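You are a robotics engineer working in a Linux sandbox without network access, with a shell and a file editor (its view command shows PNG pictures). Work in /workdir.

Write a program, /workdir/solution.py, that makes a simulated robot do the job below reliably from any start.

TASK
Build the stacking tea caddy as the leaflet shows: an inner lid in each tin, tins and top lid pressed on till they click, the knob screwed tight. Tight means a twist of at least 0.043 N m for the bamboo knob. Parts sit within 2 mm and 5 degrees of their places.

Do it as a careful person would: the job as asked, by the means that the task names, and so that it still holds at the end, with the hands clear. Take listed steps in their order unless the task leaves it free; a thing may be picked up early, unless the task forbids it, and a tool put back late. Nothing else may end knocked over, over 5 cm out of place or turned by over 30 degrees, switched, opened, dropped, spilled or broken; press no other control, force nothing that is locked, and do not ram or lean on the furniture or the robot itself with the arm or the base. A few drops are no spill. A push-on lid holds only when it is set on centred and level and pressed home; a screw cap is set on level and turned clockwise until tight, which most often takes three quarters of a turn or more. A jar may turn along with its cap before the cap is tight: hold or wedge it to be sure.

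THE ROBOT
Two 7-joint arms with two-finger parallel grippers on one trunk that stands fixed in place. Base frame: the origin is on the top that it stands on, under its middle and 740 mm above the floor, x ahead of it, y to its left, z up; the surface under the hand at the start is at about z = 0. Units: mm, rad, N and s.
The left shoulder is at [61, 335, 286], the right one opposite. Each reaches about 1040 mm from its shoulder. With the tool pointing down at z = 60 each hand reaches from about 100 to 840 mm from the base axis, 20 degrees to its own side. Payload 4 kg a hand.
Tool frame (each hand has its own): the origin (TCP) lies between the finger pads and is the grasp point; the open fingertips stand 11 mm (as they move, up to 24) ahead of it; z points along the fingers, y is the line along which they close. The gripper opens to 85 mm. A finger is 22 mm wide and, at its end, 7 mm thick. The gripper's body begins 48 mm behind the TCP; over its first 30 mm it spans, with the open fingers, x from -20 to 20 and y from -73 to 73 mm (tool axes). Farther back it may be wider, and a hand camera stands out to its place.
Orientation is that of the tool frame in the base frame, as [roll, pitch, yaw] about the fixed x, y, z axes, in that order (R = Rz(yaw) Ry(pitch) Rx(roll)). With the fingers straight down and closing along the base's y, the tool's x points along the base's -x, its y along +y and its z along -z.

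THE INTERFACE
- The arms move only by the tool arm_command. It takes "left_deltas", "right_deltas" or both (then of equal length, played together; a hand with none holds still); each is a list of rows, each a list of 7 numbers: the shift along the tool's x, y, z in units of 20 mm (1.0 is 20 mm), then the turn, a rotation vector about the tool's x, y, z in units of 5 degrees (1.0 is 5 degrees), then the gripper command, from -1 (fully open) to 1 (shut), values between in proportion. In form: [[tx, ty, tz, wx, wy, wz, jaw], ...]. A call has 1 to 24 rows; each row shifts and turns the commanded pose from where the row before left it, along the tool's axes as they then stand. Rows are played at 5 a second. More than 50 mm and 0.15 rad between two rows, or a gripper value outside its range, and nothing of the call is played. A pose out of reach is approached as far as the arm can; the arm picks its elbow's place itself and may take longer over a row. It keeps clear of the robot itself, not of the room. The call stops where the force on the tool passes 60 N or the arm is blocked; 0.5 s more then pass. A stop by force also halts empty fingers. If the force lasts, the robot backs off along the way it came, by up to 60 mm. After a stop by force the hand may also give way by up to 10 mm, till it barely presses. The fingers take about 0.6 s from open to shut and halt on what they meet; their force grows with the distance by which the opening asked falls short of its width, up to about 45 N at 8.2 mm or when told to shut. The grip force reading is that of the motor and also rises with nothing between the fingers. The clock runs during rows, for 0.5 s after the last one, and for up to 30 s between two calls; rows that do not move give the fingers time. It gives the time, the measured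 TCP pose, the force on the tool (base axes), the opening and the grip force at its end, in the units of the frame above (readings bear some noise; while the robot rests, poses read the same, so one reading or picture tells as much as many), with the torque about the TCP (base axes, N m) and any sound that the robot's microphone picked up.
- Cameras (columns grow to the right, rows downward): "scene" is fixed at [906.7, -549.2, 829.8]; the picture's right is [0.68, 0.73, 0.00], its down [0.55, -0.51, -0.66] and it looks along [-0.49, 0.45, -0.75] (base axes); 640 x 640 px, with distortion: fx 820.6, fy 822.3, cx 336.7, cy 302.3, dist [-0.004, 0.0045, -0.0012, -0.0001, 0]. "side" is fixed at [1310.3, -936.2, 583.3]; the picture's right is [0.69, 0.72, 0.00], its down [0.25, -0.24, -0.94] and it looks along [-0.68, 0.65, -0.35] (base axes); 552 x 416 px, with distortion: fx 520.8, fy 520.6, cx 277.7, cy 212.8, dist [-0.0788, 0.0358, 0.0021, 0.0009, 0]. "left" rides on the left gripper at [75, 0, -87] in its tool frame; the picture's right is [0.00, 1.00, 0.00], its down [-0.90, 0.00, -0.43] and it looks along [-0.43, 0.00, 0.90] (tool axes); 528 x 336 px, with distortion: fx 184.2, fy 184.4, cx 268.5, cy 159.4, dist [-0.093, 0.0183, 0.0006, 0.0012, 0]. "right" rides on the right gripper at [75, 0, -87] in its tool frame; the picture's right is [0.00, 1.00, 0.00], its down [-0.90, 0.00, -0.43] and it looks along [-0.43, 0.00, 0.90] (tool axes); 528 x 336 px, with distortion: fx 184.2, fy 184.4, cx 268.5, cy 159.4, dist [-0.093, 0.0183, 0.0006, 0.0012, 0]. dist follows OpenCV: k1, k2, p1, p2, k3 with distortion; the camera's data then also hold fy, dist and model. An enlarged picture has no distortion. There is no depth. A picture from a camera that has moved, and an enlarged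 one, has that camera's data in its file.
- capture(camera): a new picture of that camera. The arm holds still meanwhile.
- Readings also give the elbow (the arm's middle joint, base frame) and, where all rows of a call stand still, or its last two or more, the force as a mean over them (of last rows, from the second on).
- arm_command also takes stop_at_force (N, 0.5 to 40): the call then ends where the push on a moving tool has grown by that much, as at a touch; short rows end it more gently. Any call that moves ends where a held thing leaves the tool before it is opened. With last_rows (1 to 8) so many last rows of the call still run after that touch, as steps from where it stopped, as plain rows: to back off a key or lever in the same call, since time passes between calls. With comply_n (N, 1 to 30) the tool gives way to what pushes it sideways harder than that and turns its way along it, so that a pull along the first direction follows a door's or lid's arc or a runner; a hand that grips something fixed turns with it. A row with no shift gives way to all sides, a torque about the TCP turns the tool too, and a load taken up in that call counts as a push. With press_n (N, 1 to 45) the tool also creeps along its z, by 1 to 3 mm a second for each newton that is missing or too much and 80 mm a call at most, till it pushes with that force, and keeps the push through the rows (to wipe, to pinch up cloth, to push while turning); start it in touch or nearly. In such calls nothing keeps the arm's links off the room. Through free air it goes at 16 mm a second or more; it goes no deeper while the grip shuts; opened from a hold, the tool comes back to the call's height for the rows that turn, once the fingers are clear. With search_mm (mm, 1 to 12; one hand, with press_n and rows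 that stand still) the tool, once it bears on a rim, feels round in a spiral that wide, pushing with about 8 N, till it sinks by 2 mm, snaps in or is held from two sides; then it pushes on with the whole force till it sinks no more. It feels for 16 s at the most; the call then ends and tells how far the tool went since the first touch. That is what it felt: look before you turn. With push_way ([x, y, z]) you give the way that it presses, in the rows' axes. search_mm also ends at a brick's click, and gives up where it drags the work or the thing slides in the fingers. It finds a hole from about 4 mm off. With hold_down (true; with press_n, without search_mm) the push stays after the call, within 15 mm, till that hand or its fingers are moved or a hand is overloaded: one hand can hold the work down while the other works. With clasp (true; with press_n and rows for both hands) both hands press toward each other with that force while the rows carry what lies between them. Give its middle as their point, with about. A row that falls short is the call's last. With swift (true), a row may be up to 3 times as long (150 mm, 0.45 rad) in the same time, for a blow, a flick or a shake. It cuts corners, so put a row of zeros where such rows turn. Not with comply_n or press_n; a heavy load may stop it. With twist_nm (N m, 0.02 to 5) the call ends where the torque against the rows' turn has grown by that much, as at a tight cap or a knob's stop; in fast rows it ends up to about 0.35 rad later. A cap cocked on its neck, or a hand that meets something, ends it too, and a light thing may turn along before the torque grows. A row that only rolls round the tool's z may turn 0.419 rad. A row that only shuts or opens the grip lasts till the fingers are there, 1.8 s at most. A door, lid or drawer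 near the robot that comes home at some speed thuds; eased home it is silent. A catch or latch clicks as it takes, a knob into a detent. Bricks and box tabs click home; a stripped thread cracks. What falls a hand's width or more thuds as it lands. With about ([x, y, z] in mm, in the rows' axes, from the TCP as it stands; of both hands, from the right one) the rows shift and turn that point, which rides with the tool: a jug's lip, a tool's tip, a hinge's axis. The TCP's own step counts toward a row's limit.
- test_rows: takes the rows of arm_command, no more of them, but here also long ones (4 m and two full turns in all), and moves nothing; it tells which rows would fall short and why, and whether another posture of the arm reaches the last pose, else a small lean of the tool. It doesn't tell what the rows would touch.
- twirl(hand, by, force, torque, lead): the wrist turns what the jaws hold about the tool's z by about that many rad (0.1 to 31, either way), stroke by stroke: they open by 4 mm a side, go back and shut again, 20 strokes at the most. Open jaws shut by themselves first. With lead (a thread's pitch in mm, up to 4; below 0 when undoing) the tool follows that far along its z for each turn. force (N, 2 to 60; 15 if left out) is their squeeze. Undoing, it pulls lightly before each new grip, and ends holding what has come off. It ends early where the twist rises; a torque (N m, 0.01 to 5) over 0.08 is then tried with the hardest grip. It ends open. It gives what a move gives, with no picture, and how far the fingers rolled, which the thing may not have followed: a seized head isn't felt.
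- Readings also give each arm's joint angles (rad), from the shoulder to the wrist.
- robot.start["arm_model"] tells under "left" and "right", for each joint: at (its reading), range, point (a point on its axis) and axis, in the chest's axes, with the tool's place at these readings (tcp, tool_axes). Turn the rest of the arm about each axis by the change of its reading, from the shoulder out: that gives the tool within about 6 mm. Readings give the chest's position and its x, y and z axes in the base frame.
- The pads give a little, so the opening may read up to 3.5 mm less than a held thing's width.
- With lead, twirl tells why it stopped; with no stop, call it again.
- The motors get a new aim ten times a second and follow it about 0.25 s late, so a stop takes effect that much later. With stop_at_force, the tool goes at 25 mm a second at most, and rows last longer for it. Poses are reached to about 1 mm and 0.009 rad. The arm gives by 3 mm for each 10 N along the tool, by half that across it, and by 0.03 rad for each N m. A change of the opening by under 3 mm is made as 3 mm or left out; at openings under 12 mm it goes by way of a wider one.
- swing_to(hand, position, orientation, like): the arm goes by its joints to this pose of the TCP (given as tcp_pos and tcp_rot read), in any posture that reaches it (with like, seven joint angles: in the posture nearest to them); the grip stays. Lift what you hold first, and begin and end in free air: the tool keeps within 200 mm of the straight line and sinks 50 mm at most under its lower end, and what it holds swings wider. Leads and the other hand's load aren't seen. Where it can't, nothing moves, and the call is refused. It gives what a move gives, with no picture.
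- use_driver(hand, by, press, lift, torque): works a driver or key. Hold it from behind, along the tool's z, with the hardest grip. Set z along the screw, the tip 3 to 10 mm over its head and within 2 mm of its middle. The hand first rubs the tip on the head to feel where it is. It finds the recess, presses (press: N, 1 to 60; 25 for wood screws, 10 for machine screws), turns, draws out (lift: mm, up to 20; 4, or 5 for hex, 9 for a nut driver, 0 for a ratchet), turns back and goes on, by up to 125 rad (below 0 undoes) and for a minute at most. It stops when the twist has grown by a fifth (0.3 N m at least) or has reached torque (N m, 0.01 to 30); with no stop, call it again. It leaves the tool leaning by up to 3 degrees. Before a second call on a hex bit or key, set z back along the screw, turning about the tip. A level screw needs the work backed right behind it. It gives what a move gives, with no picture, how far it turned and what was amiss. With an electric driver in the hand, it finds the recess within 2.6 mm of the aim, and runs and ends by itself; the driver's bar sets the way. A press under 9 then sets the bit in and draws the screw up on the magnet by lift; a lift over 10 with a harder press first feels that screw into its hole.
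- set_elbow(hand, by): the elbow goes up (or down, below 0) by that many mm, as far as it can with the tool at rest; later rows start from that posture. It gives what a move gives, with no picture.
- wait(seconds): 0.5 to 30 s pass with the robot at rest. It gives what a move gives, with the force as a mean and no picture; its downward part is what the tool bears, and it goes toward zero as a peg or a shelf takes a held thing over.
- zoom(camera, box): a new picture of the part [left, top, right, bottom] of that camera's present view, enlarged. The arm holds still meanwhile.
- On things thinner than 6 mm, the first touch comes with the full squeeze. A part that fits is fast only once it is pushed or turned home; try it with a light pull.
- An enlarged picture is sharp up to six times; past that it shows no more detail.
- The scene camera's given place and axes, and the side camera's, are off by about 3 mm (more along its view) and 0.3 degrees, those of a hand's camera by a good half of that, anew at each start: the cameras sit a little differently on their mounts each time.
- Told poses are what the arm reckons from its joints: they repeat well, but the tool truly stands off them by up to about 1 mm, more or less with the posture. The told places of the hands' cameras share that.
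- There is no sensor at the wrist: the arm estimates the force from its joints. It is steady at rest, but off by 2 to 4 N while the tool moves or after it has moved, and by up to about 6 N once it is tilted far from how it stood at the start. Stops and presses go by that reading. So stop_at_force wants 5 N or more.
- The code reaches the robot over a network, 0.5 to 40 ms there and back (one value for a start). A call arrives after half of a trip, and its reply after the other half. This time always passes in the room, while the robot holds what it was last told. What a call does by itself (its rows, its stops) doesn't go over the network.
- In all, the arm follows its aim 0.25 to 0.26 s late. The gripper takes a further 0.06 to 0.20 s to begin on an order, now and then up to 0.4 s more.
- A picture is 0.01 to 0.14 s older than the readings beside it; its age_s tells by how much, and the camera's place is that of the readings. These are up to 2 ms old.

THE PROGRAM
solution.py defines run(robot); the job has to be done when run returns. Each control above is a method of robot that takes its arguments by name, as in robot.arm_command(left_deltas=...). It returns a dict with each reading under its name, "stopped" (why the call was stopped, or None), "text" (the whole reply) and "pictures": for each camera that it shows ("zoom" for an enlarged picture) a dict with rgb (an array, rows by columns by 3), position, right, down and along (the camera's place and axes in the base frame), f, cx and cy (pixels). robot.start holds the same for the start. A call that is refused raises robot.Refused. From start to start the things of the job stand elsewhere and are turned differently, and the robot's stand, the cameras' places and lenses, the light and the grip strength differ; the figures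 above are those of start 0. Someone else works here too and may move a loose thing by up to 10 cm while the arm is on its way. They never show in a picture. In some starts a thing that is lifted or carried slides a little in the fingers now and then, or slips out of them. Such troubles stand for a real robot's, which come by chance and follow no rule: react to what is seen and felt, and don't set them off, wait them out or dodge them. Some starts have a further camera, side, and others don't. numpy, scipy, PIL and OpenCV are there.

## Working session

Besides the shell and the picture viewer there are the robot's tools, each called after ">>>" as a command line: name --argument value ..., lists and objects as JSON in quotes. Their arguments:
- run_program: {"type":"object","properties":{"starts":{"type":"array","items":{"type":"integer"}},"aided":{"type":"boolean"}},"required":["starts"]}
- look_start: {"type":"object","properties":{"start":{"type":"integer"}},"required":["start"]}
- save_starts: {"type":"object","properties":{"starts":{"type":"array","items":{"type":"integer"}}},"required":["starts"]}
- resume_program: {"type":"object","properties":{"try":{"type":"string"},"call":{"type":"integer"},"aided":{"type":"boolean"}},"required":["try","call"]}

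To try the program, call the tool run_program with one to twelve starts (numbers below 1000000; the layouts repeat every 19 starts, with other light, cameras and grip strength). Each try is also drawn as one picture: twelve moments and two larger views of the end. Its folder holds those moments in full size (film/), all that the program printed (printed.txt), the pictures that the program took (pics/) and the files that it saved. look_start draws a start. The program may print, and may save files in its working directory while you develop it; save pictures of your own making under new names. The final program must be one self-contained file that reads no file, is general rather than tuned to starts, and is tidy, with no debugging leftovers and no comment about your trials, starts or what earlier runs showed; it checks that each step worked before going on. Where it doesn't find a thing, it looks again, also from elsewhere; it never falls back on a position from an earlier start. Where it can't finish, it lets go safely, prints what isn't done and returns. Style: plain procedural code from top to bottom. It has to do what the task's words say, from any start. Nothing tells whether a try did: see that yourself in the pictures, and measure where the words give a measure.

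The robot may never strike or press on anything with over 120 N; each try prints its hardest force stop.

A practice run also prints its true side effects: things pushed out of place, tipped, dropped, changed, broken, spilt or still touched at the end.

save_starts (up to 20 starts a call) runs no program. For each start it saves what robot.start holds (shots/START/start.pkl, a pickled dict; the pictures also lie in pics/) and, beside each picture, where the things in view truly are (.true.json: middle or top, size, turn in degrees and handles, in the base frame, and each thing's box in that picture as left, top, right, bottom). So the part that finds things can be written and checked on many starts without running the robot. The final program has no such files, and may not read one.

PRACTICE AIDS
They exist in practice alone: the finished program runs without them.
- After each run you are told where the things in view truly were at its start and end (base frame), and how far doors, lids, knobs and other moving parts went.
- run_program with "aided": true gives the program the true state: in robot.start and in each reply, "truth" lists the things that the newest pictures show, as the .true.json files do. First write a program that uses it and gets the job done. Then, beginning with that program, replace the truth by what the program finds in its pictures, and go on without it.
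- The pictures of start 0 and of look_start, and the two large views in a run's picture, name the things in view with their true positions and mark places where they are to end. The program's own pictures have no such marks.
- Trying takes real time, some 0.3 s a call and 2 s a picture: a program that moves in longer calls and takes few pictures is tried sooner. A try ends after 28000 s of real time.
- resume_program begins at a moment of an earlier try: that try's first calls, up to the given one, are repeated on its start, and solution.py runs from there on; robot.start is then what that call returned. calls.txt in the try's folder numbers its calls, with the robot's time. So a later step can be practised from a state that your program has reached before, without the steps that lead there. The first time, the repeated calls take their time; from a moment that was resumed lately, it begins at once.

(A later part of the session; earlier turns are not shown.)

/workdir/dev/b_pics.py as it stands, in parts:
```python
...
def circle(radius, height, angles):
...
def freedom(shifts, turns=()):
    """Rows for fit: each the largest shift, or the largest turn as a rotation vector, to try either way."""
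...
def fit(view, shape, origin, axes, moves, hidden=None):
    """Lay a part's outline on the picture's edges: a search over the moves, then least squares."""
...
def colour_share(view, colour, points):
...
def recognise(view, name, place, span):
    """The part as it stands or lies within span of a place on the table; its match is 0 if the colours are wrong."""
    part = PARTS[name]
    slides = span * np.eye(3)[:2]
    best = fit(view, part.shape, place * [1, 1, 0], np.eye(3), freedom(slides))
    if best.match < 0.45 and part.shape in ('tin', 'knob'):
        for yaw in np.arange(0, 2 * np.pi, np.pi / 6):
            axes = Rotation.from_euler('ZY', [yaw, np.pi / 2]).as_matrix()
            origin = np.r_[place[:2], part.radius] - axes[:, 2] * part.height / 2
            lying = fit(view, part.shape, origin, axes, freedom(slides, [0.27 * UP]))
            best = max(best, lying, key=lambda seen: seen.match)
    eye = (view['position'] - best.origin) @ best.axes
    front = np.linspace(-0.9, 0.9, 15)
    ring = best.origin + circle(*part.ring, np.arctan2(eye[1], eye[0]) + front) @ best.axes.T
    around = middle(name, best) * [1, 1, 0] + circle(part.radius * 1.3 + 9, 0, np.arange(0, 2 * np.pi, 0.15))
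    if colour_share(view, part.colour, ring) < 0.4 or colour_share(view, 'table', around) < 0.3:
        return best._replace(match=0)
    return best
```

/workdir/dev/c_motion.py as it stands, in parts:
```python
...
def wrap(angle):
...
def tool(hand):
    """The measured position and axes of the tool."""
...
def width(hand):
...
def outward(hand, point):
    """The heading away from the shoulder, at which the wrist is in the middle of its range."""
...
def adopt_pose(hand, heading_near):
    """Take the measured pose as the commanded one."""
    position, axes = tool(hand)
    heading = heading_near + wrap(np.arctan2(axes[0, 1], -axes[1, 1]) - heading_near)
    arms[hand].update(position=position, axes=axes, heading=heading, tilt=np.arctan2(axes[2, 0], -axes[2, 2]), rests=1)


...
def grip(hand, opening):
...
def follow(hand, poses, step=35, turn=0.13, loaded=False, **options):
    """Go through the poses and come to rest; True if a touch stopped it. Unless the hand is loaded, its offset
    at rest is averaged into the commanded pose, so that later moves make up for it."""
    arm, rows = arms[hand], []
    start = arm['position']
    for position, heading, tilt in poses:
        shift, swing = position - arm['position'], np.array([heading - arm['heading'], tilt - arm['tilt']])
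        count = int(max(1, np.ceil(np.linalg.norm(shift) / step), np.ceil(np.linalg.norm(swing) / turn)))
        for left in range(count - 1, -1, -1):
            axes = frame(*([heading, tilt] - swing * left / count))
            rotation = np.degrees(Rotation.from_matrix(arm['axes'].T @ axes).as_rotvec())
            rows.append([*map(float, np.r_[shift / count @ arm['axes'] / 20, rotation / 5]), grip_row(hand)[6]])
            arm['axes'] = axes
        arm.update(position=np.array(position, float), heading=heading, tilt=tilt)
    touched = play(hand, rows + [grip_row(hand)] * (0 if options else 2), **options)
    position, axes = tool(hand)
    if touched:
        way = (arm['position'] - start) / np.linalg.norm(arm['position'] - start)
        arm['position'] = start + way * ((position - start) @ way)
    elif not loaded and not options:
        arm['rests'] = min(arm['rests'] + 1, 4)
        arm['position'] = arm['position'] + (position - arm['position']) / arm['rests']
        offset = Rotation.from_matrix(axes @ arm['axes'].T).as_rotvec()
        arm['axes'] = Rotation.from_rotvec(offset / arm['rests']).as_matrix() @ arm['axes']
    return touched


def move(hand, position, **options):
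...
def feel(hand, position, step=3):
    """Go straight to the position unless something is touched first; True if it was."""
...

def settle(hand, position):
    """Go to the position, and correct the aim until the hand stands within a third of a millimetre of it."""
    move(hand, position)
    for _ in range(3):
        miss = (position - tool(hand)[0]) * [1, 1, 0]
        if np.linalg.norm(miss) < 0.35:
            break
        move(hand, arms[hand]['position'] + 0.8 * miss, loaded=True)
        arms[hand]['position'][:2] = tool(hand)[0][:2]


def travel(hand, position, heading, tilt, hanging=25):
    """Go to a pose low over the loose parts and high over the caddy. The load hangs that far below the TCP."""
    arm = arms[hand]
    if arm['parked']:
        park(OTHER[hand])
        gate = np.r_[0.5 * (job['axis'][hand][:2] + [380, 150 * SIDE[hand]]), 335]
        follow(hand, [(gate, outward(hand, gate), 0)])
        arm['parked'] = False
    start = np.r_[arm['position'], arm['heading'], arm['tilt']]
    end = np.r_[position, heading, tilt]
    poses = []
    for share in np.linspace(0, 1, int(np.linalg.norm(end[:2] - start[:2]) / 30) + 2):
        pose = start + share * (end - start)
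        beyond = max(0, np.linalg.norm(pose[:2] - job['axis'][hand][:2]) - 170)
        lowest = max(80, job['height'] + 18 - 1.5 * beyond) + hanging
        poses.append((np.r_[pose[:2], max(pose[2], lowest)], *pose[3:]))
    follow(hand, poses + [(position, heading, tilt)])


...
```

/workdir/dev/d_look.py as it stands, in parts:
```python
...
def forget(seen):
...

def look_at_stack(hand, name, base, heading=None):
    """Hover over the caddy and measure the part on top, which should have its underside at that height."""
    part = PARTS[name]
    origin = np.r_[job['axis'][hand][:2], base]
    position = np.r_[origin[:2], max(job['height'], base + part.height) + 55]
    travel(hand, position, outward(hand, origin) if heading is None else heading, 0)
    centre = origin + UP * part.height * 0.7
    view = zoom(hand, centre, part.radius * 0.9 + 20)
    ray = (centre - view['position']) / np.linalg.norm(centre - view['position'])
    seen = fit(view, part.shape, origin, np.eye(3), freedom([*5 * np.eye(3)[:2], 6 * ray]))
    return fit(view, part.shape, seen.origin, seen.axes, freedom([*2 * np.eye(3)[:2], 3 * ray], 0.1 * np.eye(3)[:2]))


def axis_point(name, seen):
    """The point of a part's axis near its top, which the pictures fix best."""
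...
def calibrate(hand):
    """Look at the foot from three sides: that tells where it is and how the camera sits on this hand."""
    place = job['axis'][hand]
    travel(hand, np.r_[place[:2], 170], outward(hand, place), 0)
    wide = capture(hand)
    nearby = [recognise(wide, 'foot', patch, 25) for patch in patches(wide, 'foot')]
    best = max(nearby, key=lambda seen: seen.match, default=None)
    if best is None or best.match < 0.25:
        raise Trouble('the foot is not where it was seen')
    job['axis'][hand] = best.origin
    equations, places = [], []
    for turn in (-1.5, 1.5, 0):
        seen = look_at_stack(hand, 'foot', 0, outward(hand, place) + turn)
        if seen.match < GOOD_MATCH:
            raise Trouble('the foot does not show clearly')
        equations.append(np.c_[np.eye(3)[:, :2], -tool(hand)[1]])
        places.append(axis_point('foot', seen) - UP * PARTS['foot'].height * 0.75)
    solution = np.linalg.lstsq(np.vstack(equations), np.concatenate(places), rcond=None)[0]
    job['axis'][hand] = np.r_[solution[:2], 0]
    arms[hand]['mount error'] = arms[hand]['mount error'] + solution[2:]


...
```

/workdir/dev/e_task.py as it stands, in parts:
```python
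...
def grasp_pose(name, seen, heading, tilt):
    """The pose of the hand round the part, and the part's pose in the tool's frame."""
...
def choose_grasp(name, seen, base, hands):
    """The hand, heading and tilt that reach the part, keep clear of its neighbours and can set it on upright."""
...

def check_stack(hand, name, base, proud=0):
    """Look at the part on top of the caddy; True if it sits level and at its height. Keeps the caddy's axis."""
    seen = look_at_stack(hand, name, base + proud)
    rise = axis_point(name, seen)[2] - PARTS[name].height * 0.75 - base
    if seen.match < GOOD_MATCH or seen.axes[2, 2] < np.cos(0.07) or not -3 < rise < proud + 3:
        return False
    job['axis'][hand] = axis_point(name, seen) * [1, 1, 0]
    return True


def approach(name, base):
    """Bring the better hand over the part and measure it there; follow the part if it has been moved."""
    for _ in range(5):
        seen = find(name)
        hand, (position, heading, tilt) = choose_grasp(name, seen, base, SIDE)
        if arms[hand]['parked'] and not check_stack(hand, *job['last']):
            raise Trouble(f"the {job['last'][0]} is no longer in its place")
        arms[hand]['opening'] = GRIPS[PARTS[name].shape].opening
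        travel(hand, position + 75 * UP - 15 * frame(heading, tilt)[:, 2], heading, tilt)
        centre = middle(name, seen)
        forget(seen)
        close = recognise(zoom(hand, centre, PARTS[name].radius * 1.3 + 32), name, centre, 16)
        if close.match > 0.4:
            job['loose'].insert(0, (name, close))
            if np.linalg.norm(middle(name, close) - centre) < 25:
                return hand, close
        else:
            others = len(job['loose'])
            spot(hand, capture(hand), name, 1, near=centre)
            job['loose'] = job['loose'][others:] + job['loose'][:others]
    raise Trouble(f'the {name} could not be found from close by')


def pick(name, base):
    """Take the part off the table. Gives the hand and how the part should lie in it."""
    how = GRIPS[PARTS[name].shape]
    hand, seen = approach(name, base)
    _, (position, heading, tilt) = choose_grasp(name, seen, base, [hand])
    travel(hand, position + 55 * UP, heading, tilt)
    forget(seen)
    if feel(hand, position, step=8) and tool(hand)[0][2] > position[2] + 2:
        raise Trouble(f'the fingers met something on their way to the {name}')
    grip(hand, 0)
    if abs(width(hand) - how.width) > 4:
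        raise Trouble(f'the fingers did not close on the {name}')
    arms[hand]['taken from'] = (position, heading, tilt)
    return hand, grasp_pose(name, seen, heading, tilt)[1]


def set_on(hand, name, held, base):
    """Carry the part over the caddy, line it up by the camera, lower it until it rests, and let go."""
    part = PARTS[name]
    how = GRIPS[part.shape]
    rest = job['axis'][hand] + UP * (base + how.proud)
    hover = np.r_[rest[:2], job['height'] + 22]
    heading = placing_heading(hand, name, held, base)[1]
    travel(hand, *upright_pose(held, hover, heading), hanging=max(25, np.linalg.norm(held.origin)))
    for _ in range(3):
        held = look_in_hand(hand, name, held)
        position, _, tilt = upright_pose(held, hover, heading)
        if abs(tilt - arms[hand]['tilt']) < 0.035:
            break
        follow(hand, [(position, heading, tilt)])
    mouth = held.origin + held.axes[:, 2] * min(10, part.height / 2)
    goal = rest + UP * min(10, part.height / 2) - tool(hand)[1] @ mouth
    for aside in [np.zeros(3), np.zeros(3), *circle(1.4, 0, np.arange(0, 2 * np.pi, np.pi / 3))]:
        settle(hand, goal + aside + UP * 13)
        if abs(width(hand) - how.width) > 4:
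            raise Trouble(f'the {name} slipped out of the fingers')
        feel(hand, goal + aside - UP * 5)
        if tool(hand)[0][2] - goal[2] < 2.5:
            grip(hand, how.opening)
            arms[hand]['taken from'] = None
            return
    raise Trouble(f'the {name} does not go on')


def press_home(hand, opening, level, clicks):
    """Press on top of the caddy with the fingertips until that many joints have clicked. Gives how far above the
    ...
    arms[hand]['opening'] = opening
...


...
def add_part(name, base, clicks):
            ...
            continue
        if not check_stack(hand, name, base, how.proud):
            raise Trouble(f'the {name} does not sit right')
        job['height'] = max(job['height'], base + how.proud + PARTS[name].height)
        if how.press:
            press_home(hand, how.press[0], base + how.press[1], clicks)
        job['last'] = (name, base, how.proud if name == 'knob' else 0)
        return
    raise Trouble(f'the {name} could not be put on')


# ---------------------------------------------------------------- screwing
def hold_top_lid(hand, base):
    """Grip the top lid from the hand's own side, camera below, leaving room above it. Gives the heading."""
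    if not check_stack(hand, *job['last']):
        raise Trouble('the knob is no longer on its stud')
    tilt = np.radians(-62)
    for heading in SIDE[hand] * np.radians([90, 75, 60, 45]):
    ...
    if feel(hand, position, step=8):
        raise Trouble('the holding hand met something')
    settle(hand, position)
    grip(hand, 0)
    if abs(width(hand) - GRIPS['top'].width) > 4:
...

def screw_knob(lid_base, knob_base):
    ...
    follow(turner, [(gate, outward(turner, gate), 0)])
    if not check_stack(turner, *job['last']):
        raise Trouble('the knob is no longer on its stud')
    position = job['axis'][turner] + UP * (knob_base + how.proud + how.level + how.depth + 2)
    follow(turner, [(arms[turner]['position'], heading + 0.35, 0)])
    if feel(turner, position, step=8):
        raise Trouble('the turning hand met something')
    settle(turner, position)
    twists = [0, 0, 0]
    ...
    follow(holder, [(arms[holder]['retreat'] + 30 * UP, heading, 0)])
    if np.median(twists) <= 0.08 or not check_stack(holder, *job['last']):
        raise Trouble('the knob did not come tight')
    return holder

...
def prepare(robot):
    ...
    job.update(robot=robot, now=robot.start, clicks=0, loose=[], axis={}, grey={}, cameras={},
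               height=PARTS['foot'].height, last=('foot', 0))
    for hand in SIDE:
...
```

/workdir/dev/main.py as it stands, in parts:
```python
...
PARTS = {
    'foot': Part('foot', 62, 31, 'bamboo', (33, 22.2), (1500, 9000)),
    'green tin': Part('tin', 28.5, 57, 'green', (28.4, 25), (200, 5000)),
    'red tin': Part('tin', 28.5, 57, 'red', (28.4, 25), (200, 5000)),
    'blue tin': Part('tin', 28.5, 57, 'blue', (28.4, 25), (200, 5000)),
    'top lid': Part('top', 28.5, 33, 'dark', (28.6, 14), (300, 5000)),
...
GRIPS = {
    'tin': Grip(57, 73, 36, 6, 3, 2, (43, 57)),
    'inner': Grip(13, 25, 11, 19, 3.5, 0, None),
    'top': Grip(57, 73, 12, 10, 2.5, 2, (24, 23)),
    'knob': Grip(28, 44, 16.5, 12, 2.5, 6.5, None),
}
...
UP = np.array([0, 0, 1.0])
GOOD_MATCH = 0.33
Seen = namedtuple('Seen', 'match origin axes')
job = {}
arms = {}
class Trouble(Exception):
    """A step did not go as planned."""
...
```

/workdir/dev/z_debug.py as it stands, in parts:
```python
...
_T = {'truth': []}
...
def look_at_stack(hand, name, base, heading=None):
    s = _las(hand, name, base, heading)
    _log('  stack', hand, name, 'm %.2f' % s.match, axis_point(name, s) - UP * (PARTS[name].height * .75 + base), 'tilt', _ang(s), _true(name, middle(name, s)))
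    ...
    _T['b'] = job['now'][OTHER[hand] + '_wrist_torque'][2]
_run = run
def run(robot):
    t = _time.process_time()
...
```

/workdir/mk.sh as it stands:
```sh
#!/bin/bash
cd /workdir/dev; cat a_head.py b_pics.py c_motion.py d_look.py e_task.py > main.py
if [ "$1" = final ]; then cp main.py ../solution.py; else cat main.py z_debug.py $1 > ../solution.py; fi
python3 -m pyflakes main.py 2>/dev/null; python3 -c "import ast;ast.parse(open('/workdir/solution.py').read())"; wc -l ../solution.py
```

```bash
cd /workdir; cat $(ls -d runs/*_start1 | tail -1)/printed.txt
```

```text
still [ 0.   -0.08 -0.23] [ 0.01  0.15 -0.09] [ 2.09  0.32 -0.88] [-0.11, 0.3, -0.08] [259.9, -520.0, 400.5] [-0.06, 0.11, -0.11]
still [ 0.   -0.08 -0.23] [ 0.01  0.15 -0.09] [ 2.1   0.34 -0.86] [-0.1, 0.3, -0.07] [259.9, -520.0, 400.5] [-0.09, 0.15, -0.12]
still [ 0.   -0.08 -0.23] [ 0.01  0.15 -0.09] [ 2.11  0.31 -0.85] [-0.1, 0.3, -0.07] [259.9, -520.0, 400.5] [-0.06, 0.15, -0.12]
still [ 0.   -0.08 -0.23] [ 0.01  0.15 -0.09] [ 2.1   0.31 -0.83] [-0.12, 0.31, -0.08] [259.9, -520.0, 400.5] [-0.09, 0.13, -0.12]
0.3 [ 0.   -0.08  0.07] [ 0.01  0.15 -0.09] [ 2.09  0.3  -0.83] [-0.1, 0.32, -0.07] [259.9, -520.0, 400.5] [-0.08, 0.14, -0.11]
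0.3 [ 0.   -0.08  0.38] [ 0.01  0.15 -0.09] [ 2.08  0.34 -0.84] [-0.11, 0.3, -0.07] [259.9, -520.0, 400.5] [-0.08, 0.13, -0.12]
0.3 [ 0.2  -0.18 -0.52] [ 0.01  0.15 -0.09] [ 2.02  0.33 -0.31] [-0.13, 0.33, -0.04] [259.9, -520.0, 400.5] [-0.07, 0.14, -0.12]
0.3 [ 0.2  -0.18 -0.12] [ 0.01  0.15 -0.09] [ 2.05  0.34 -0.25] [-0.09, 0.33, -0.05] [259.9, -520.0, 400.5] [-0.08, 0.11, -0.12]
0.3 [ 0.2  -0.18  0.08] [ 0.01  0.15 -0.09] [ 2.04  0.34 -0.25] [-0.1, 0.31, -0.05] [259.9, -520.0, 400.5] [-0.09, 0.13, -0.12]
1 [ 0.1  -0.18  0.08] [ 0.01  0.15 -0.09] [ 2.09 -0.51 -0.4 ] [-0.03, 0.34, -0.05] [259.9, -520.0, 400.5] [-0.08, 0.16, -0.11]
1 [ 0.1  -0.08  0.18] [ 0.01  0.15 -0.09] [ 2.83 -0.75 -0.41] [0.05, 0.43, -0.03] [259.9, -520.0, 400.5] [-0.05, 0.14, -0.12]
1 [ 0.1  -0.27  0.08] [ 0.01  0.15 -0.09] [ 2.28 -1.17 -0.02] [0.1, 0.33, -0.03] [259.9, -520.0, 400.5] [-0.09, 0.13, -0.12]
1 [-0.1  -0.38 -0.02] [ 0.01  0.15 -0.09] [ 2.13 -0.86 -0.53] [0.07, 0.31, -0.06] [259.9, -520.0, 400.5] [-0.07, 0.13, -0.12]
1 [ 0.   -0.18 -0.02] [ 0.01  0.15 -0.09] [ 1.56 -1.05 -0.31] [0.09, 0.22, -0.02] [259.9, -520.0, 400.5] [-0.09, 0.16, -0.12]
1 [ 0.    0.02 -0.22] [ 0.01  0.15 -0.09] [ 1.45 -1.24 -0.03] [0.16, 0.2, -0.04] [259.9, -520.0, 400.5] [-0.08, 0.13, -0.12]
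3 [ 0.   -0.38 -0.42] [ 0.01  0.15 -0.09] [ 1.17 -0.38 -1.43] [0.05, 0.12, 0.02] [259.9, -520.0, 400.5] [-0.1, 0.13, -0.12]
3 [ 0.3  -0.27 -0.02] [ 0.01  0.15 -0.09] [ 1.36 -0.24 -0.85] [0.03, 0.12, -0.02] [259.9, -520.0, 400.5] [-0.07, 0.13, -0.12]
3 [ 0.1  -0.27  0.18] [ 0.01  0.15 -0.09] [ 0.81 -0.03 -0.72] [-0.04, 0.0, 0.04] [259.9, -520.0, 400.5] [-0.06, 0.12, -0.12]
3 [ 0.1  -0.27 -0.12] [ 0.01  0.15 -0.09] [1.43 1.09 0.25] [-0.23, 0.1, 0.06] [259.9, -520.0, 400.5] [-0.1, 0.12, -0.13]
3 [ 0.   -0.27 -0.32] [ 0.01  0.15 -0.09] [1.46 0.01 0.76] [0.03, 0.17, 0.02] [259.9, -520.0, 400.5] [-0.09, 0.13, -0.12]
3 [0.3  0.02 0.58] [ 0.01  0.15 -0.09] [ 0.97 -0.03  0.74] [-0.01, 0.1, 0.03] [259.9, -520.0, 400.5] [-0.07, 0.13, -0.13]
up15 [0.   0.02 0.08] [ 0.01  0.15 -0.09] [ 1.62  0.3  -1.05] [0.04, 0.22, -0.14] [259.9, -520.0, 400.5] [-0.06, 0.13, -0.13]
feel15 [ 0.3  -0.08 -0.32] [ 0.01  0.15 -0.09] [ 0.6 -1.6  0.5] [0.14, 0.1, 0.03] [259.9, -520.0, 400.5] [-0.08, 0.16, -0.13]
still [ 0.3  -0.18 -0.02] [ 0.01  0.15 -0.09] [ 0.61 -1.57  0.6 ] [0.14, 0.07, 0.03] [259.9, -520.0, 400.5] [-0.06, 0.16, -0.13]
up15 [-0.1   0.02  0.28] [ 0.01  0.15 -0.09] [1.38 0.24 0.06] [-0.06, 0.22, -0.15] [259.9, -520.0, 400.5] [-0.06, 0.15, -0.13]
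feel15 [ 0.3  -0.08 -0.22] [ 0.01  0.15 -0.09] [2.3 0.5 0. ] [-0.04, 0.26, 0.01] [259.9, -520.0, 400.5] [-0.05, 0.13, -0.12]
still [ 0.3  -0.08  0.28] [ 0.01  0.15 -0.09] [2.29 0.4  0.08] [-0.04, 0.25, 0.0] [259.9, -520.0, 400.5] [-0.06, 0.14, -0.13]
up15 [ 0.5  -0.18  0.08] [ 0.01  0.15 -0.09] [ 0.62  1.04 -1.8 ] [-0.11, 0.15, -0.11] [259.9, -520.0, 400.5] [-0.08, 0.17, -0.13]
feel15 [ 0.5  -0.27 -0.32] [ 0.01  0.15 -0.09] [ 0.5 -0.7  0.9] [0.07, 0.06, -0.03] [259.9, -520.0, 400.5] [-0.06, 0.13, -0.13]
still [ 0.5  -0.27  0.08] [ 0.01  0.15 -0.09] [ 0.36 -0.68  0.84] [0.1, 0.04, 0.0] [259.9, -520.0, 400.5] [-0.06, 0.13, -0.13]
x.4 [ 0.1  -0.27 -0.02] [ 0.01  0.15 -0.09] [ 0.35 -0.67  0.82] [0.05, 0.05, -0.02] [259.9, -520.0, 400.5] [-0.05, 0.14, -0.13]
x.4 [ 0.8  -0.08 -0.02] [ 0.01  0.15 -0.09] [-0.28  0.24  0.75] [-0.14, -0.1, -0.06] [259.9, -520.0, 400.5] [-0.06, 0.17, -0.13]
x.4 [ 0.3  -0.08 -0.02] [ 0.01  0.15 -0.09] [-0.55  0.6   0.74] [-0.15, -0.1, -0.06] [259.9, -520.0, 400.5] [-0.06, 0.15, -0.13]
x.4 [-0.1  -0.08 -0.02] [ 0.01  0.15 -0.09] [-0.54  0.61  0.71] [-0.13, -0.08, -0.06] [259.9, -520.0, 400.5] [-0.04, 0.15, -0.13]
x.4 [ 0.9  -0.08 -0.12] [ 0.01  0.15 -0.09] [-0.28  0.84  0.64] [-0.18, -0.12, -0.06] [259.9, -520.0, 400.5] [-0.05, 0.15, -0.13]
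x.4 [ 0.4  -0.08 -0.02] [ 0.01  0.15 -0.09] [-0.35  0.85  0.62] [-0.18, -0.08, -0.07] [259.9, -520.0, 400.5] [-0.03, 0.16, -0.13]
wait [ 0.4  -0.18 -0.02] [ 0.01  0.15 -0.09] [-0.33  0.84  0.64] [-0.16, -0.07, -0.05] [259.9, -520.0, 400.5] [-0.07, 0.12, -0.12]
wait [ 0.4  -0.08 -0.02] [ 0.01  0.15 -0.09] [-0.32  0.84  0.65] [-0.2, -0.06, -0.06] [259.9, -520.0, 400.5] [-0.05, 0.14, -0.12]
wait [ 0.4  -0.18 -0.02] [ 0.01  0.15 -0.09] [-0.33  0.84  0.67] [-0.19, -0.08, -0.07] [259.9, -520.0, 400.5] [-0.06, 0.14, -0.12]
clock: 64.5
left_tcp_pos: [472.8, -50.2, 254.4]
left_tcp_rot: [3.14, 0.002, -0.749]
left_force: [-0.3, 0.9, 0.5]
left_mean force: [-0.33, 0.84, 0.67]
left_wrist_torque: [-0.19, -0.08, -0.07]
left_gripper_width: 85.2
left_gripper_force: 0.0
left_joint angles: [0.724, 0.644, -0.035, 1.114, 0.021, 1.386, -0.007]
left_elbow: [253.0, 167.0, 621.9]
right_tcp_pos: [259.9, -520.0, 400.5]
right_tcp_rot: [3.141, -0.002, -0.757]
right_force: [-1.0, -0.2, -0.8]
right_mean force: [-0.99, -0.19, -0.81]
right_wrist_torque: [-0.06, 0.14, -0.12]
right_gripper_width: 85.2
right_gripper_force: 0.1
right_joint angles: [-1.611, -0.106, -0.728, 1.628, -0.072, 1.59, 0.126]
right_elbow: [55.0, -281.0, 704.2]
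chest position: [0.1, -0.0, 285.8]
chest axes: [[1.0, 0.0, 0.0], [0.0, 1.0, 0.0], [0.0, 0.0, 1.0]]
```

```bash
cd /workdir; python3 - <<'E'
p='dev/c_motion.py';s=open(p).read()
s=s.replace("""    arms[hand].update(position=position, axes=axes, heading=heading, tilt=np.arctan2(axes[2, 0], -axes[2, 2]), rests=1)
""","""    arms[hand].update(position=position, axes=axes, heading=heading, tilt=np.arctan2(axes[2, 0], -axes[2, 2]))
""")
s=s.replace("""    start = arm['position']
    for position""","""    start, start_axes = arm['position'], arm['axes']
    for position""")
s=s.replace("""        arm['rests'] = min(arm['rests'] + 1, 4)
        arm['position'] = arm['position'] + (position - arm['position']) / arm['rests']
        offset = Rotation.from_matrix(axes @ arm['axes'].T).as_rotvec()
        arm['axes'] = Rotation.from_rotvec(offset / arm['rests']).as_matrix() @ arm['axes']
""","""        arm['position'] = arm['position'] + 0.6 * (position - arm['position'])
        if Rotation.from_matrix(start_axes.T @ arm['axes']).magnitude() > 0.05:
            arm['axes'] = Rotation.from_matrix([axes, arm['axes']]).mean([0.3, 0.7]).as_matrix()
""")
a=s.index('def settle'); b=s.index('def travel')
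s=s[:a]+'''def settle(hand, position):
    """Come down to the position in steps. The arm ignores a small correction unless it is part of a longer move."""
    for rise in (9, 4.5, 0):
        move(hand, position + rise * UP)


'''+s[b:]
open(p,'w').write(s)

p='dev/b_pics.py';s=open(p).read()
s=s.replace("""    if colour_share(view, part.colour, ring) < 0.4 or colour_share(view, 'table', around) < 0.3:
        return best._replace(match=0)
    return best
""","""    wall_hidden = part.shape == 'tin' and np.hypot(*eye[:2]) < part.radius + 0.25 * eye[2]
    if (wall_hidden or colour_share(view, part.colour, ring) > 0.4) and colour_share(view, 'table', around) > 0.3:
        return best
    return best._replace(match=0)
""")
open(p,'w').write(s)

p='dev/d_look.py';s=open(p).read()
s=s.replace("""    return fit(view, part.shape, seen.origin, seen.axes, freedom([*2 * np.eye(3)[:2], 3 * ray], 0.1 * np.eye(3)[:2]))
""","""    for lean in (0.2, 0.07):
        moves = freedom([*2 * np.eye(3)[:2], 3 * ray], lean * np.eye(3)[:2])
        seen = fit(view, part.shape, seen.origin, seen.axes, moves)
    return seen
""")
open(p,'w').write(s)

p='dev/e_task.py';s=open(p).read()
a=s.index('def check_stack'); b=s.index('def approach')
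s=s[:a]+'''def sits_right(hand, name, base, proud, seen):
    """Whether the part seen on top of the caddy is level and at its height; if so it gives the caddy's axis."""
    rise = axis_point(name, seen)[2] - PARTS[name].height * 0.75 - base
    if seen.match < GOOD_MATCH or seen.axes[2, 2] < np.cos(0.06) or not -4 < rise < proud + 4:
        return False
    job['axis'][hand] = axis_point(name, seen) * [1, 1, 0]
    return True


def check_stack(hand):
    """Look at the part that was put on last, and so measure the caddy's axis for this hand."""
    name, base, proud = job['last']
    if not any(sits_right(hand, name, base, proud, look_at_stack(hand, name, base + proud, turn)) for turn in (0, 0.8)):
        raise Trouble(f'the {name} is no longer in its place')


'''+s[b:]
s=s.replace("""        if arms[hand]['parked'] and not check_stack(hand, *job['last']):
            raise Trouble(f"the {job['last'][0]} is no longer in its place")
""","""        if arms[hand]['parked']:
            check_stack(hand)
""")
s=s.replace("close.match > 0.4:","close.match > GOOD_MATCH:")
a=s.index('def pick'); b=s.index('def set_on')
s=s[:a]+'''def take(hand, name, seen, heading, tilt):
    """Come down on the part and close the fingers. Gives how the part should lie in them."""
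    how = GRIPS[PARTS[name].shape]
    (position, _, _), held = grasp_pose(name, seen, heading, tilt)
    arms[hand]['opening'] = how.opening
    travel(hand, position + 45 * UP, heading, tilt)
    if feel(hand, position, step=8) and tool(hand)[0][2] > position[2] + 2:
        raise Trouble(f'the fingers met something on their way to the {name}')
    grip(hand, 0)
    if abs(width(hand) - how.width) > 4:
        raise Trouble(f'the fingers did not close on the {name}')
    return held


def pick(name, base):
    """Take the part off the table. Gives the hand and how the part should lie in it."""
    hand, seen = approach(name, base)
    _, pose = choose_grasp(name, seen, base, [hand])
    forget(seen)
    held = take(hand, name, seen, *pose[1:])
    arms[hand]['taken from'] = pose
    return hand, held


def retake(hand, name, seen):
    """Take up a part that leans on the caddy, closing the fingers along its lean, and aim more to its low side."""
    low_side = np.arctan2(seen.axes[1, 2], seen.axes[0, 2])
    bearing = outward(hand, seen.origin)
    heading = bearing + wrap(2 * (low_side + np.pi / 2 - bearing)) / 2
    job['axis'][hand] = job['axis'][hand] + circle(0.5, 0, [low_side])[0]
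    level = GRIPS[PARTS[name].shape].level
    upright = Seen(seen.match, seen.origin + level * (seen.axes[:, 2] - UP), np.eye(3))
    return take(hand, name, upright, heading, 0)


'''+s[b:]
a=s.index("    for aside in [np.zeros(3)"); b=s.index('def press_home')
s=s[:a]+'''    for aside in [np.zeros(3), *circle(1.1, 0, np.radians([0, 180, 60, 240, 120, 300])),
                  *circle(2.2, 0, np.radians(np.arange(0, 360, 40)))]:
        settle(hand, goal + aside + UP * 12)
        if abs(width(hand) - how.width) > 4:
            raise Trouble(f'the {name} slipped out of the fingers')
        feel(hand, goal + aside - UP * how.overtravel)
        if tool(hand)[0][2] - goal[2] < 2.5 or part.shape == 'inner':
            grip(hand, how.opening)
            arms[hand]['taken from'] = None
            return
    raise Trouble(f'the {name} does not go on')


'''.replace('how.overtravel',"(0 if part.shape == 'inner' else 5)")+s[b:]
s=s.replace("""        if not check_stack(hand, name, base, how.proud):
            raise Trouble(f'the {name} does not sit right')
""","""        for _ in range(5):
            seen = look_at_stack(hand, name, base + how.proud)
            if sits_right(hand, name, base, how.proud, seen):
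                break
            print(f'the {name} leans; setting it on again')
            set_on(hand, name, retake(hand, name, seen), base)
        else:
            raise Trouble(f'the {name} does not sit right')
""")
s=s.replace("""        job['last'] = (name, base, how.proud if name == 'knob' else 0)
        return
""","""        job['last'] = (name, base, how.proud if name == 'knob' else 0)
        if how.press:
            check_stack(hand)
        return
""")
s=s.replace("""    if not check_stack(hand, *job['last']):
        raise Trouble('the knob is no longer on its stud')
    tilt""","""    check_stack(hand)
    tilt""")
s=s.replace("""    if not check_stack(turner, *job['last']):
        raise Trouble('the knob is no longer on its stud')
""","""    check_stack(turner)
""")
s=s.replace("""        raise Trouble('the holding hand met something')
    settle(hand, position)
""","""        raise Trouble('the holding hand met something')
""")
s=s.replace("""    if feel(turner, position, step=8):
        raise Trouble('the turning hand met something')
""","""    if feel(turner, position + 13 * UP, step=8):
        raise Trouble('the turning hand met something')
""")
s=s.replace("""    if np.median(twists) <= 0.08 or not check_stack(holder, *job['last']):
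        raise Trouble('the knob did not come tight')
""","""    if np.median(twists) <= 0.08:
        raise Trouble('the knob did not come tight')
    job['last'] = ('knob', knob_base, 0)
    check_stack(holder)
""")
s=s.replace("job['last'] = ('knob', knob_base, 0)\n","job['last'] = ('knob', knob_base, 2)\n")
s=s.replace("last=('foot', 0))","last=('foot', 0, 0))")
open(p,'w').write(s)

p='dev/d_look.py';s=open(p).read()
s=s.replace("def look_at_stack(hand, name, base, heading=None):","def look_at_stack(hand, name, base, turn=0):")
s=s.replace("outward(hand, origin) if heading is None else heading, 0)","outward(hand, origin) + turn, 0)")
s=s.replace("look_at_stack(hand, 'foot', 0, outward(hand, place) + turn)","look_at_stack(hand, 'foot', 0, turn)")
open(p,'w').write(s)

p='dev/z_debug.py';s=open(p).read()
s=s.replace("heading=None","turn=0").replace("base, heading)","base, turn)")
s=s.replace("_run = run\n",'''def _save(tag):
    j = {k: v for k, v in job.items() if k not in ('robot', 'now')}
    j['cameras'] = {c: dict(v, rgb=np.zeros(v['rgb'].shape, np.uint8), edges={}) for c, v in job['cameras'].items()}
    j['loose'] = [(n, tuple(s)) for n, s in job['loose']]
    import zlib
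    open('state_%d_%s.bin' % (_T['n'], tag.replace(' ', '_')), 'wb').write(zlib.compress(_pickle.dumps((j, arms, {k: v for k, v in job['now'].items() if k != 'pictures'}, _T['n']))))
def _load(robot, blob):
    import zlib, base64
    j, a, now, _T['n'] = _pickle.loads(zlib.decompress(base64.b64decode(blob)))
    j['loose'] = [(n, Seen(*s)) for n, s in j['loose']]
    job.update(j, robot=robot, now=now); arms.update(a)
_ap = add_part
def add_part(name, base, clicks):
    _save(name + str(base)); return _ap(name, base, clicks)
_sk = screw_knob
def screw_knob(*a):
    _save('screw'); return _sk(*a)
_run = run
''')
open(p,'w').write(s)
E
./mk.sh
```

```text
1018 ../solution.py
```

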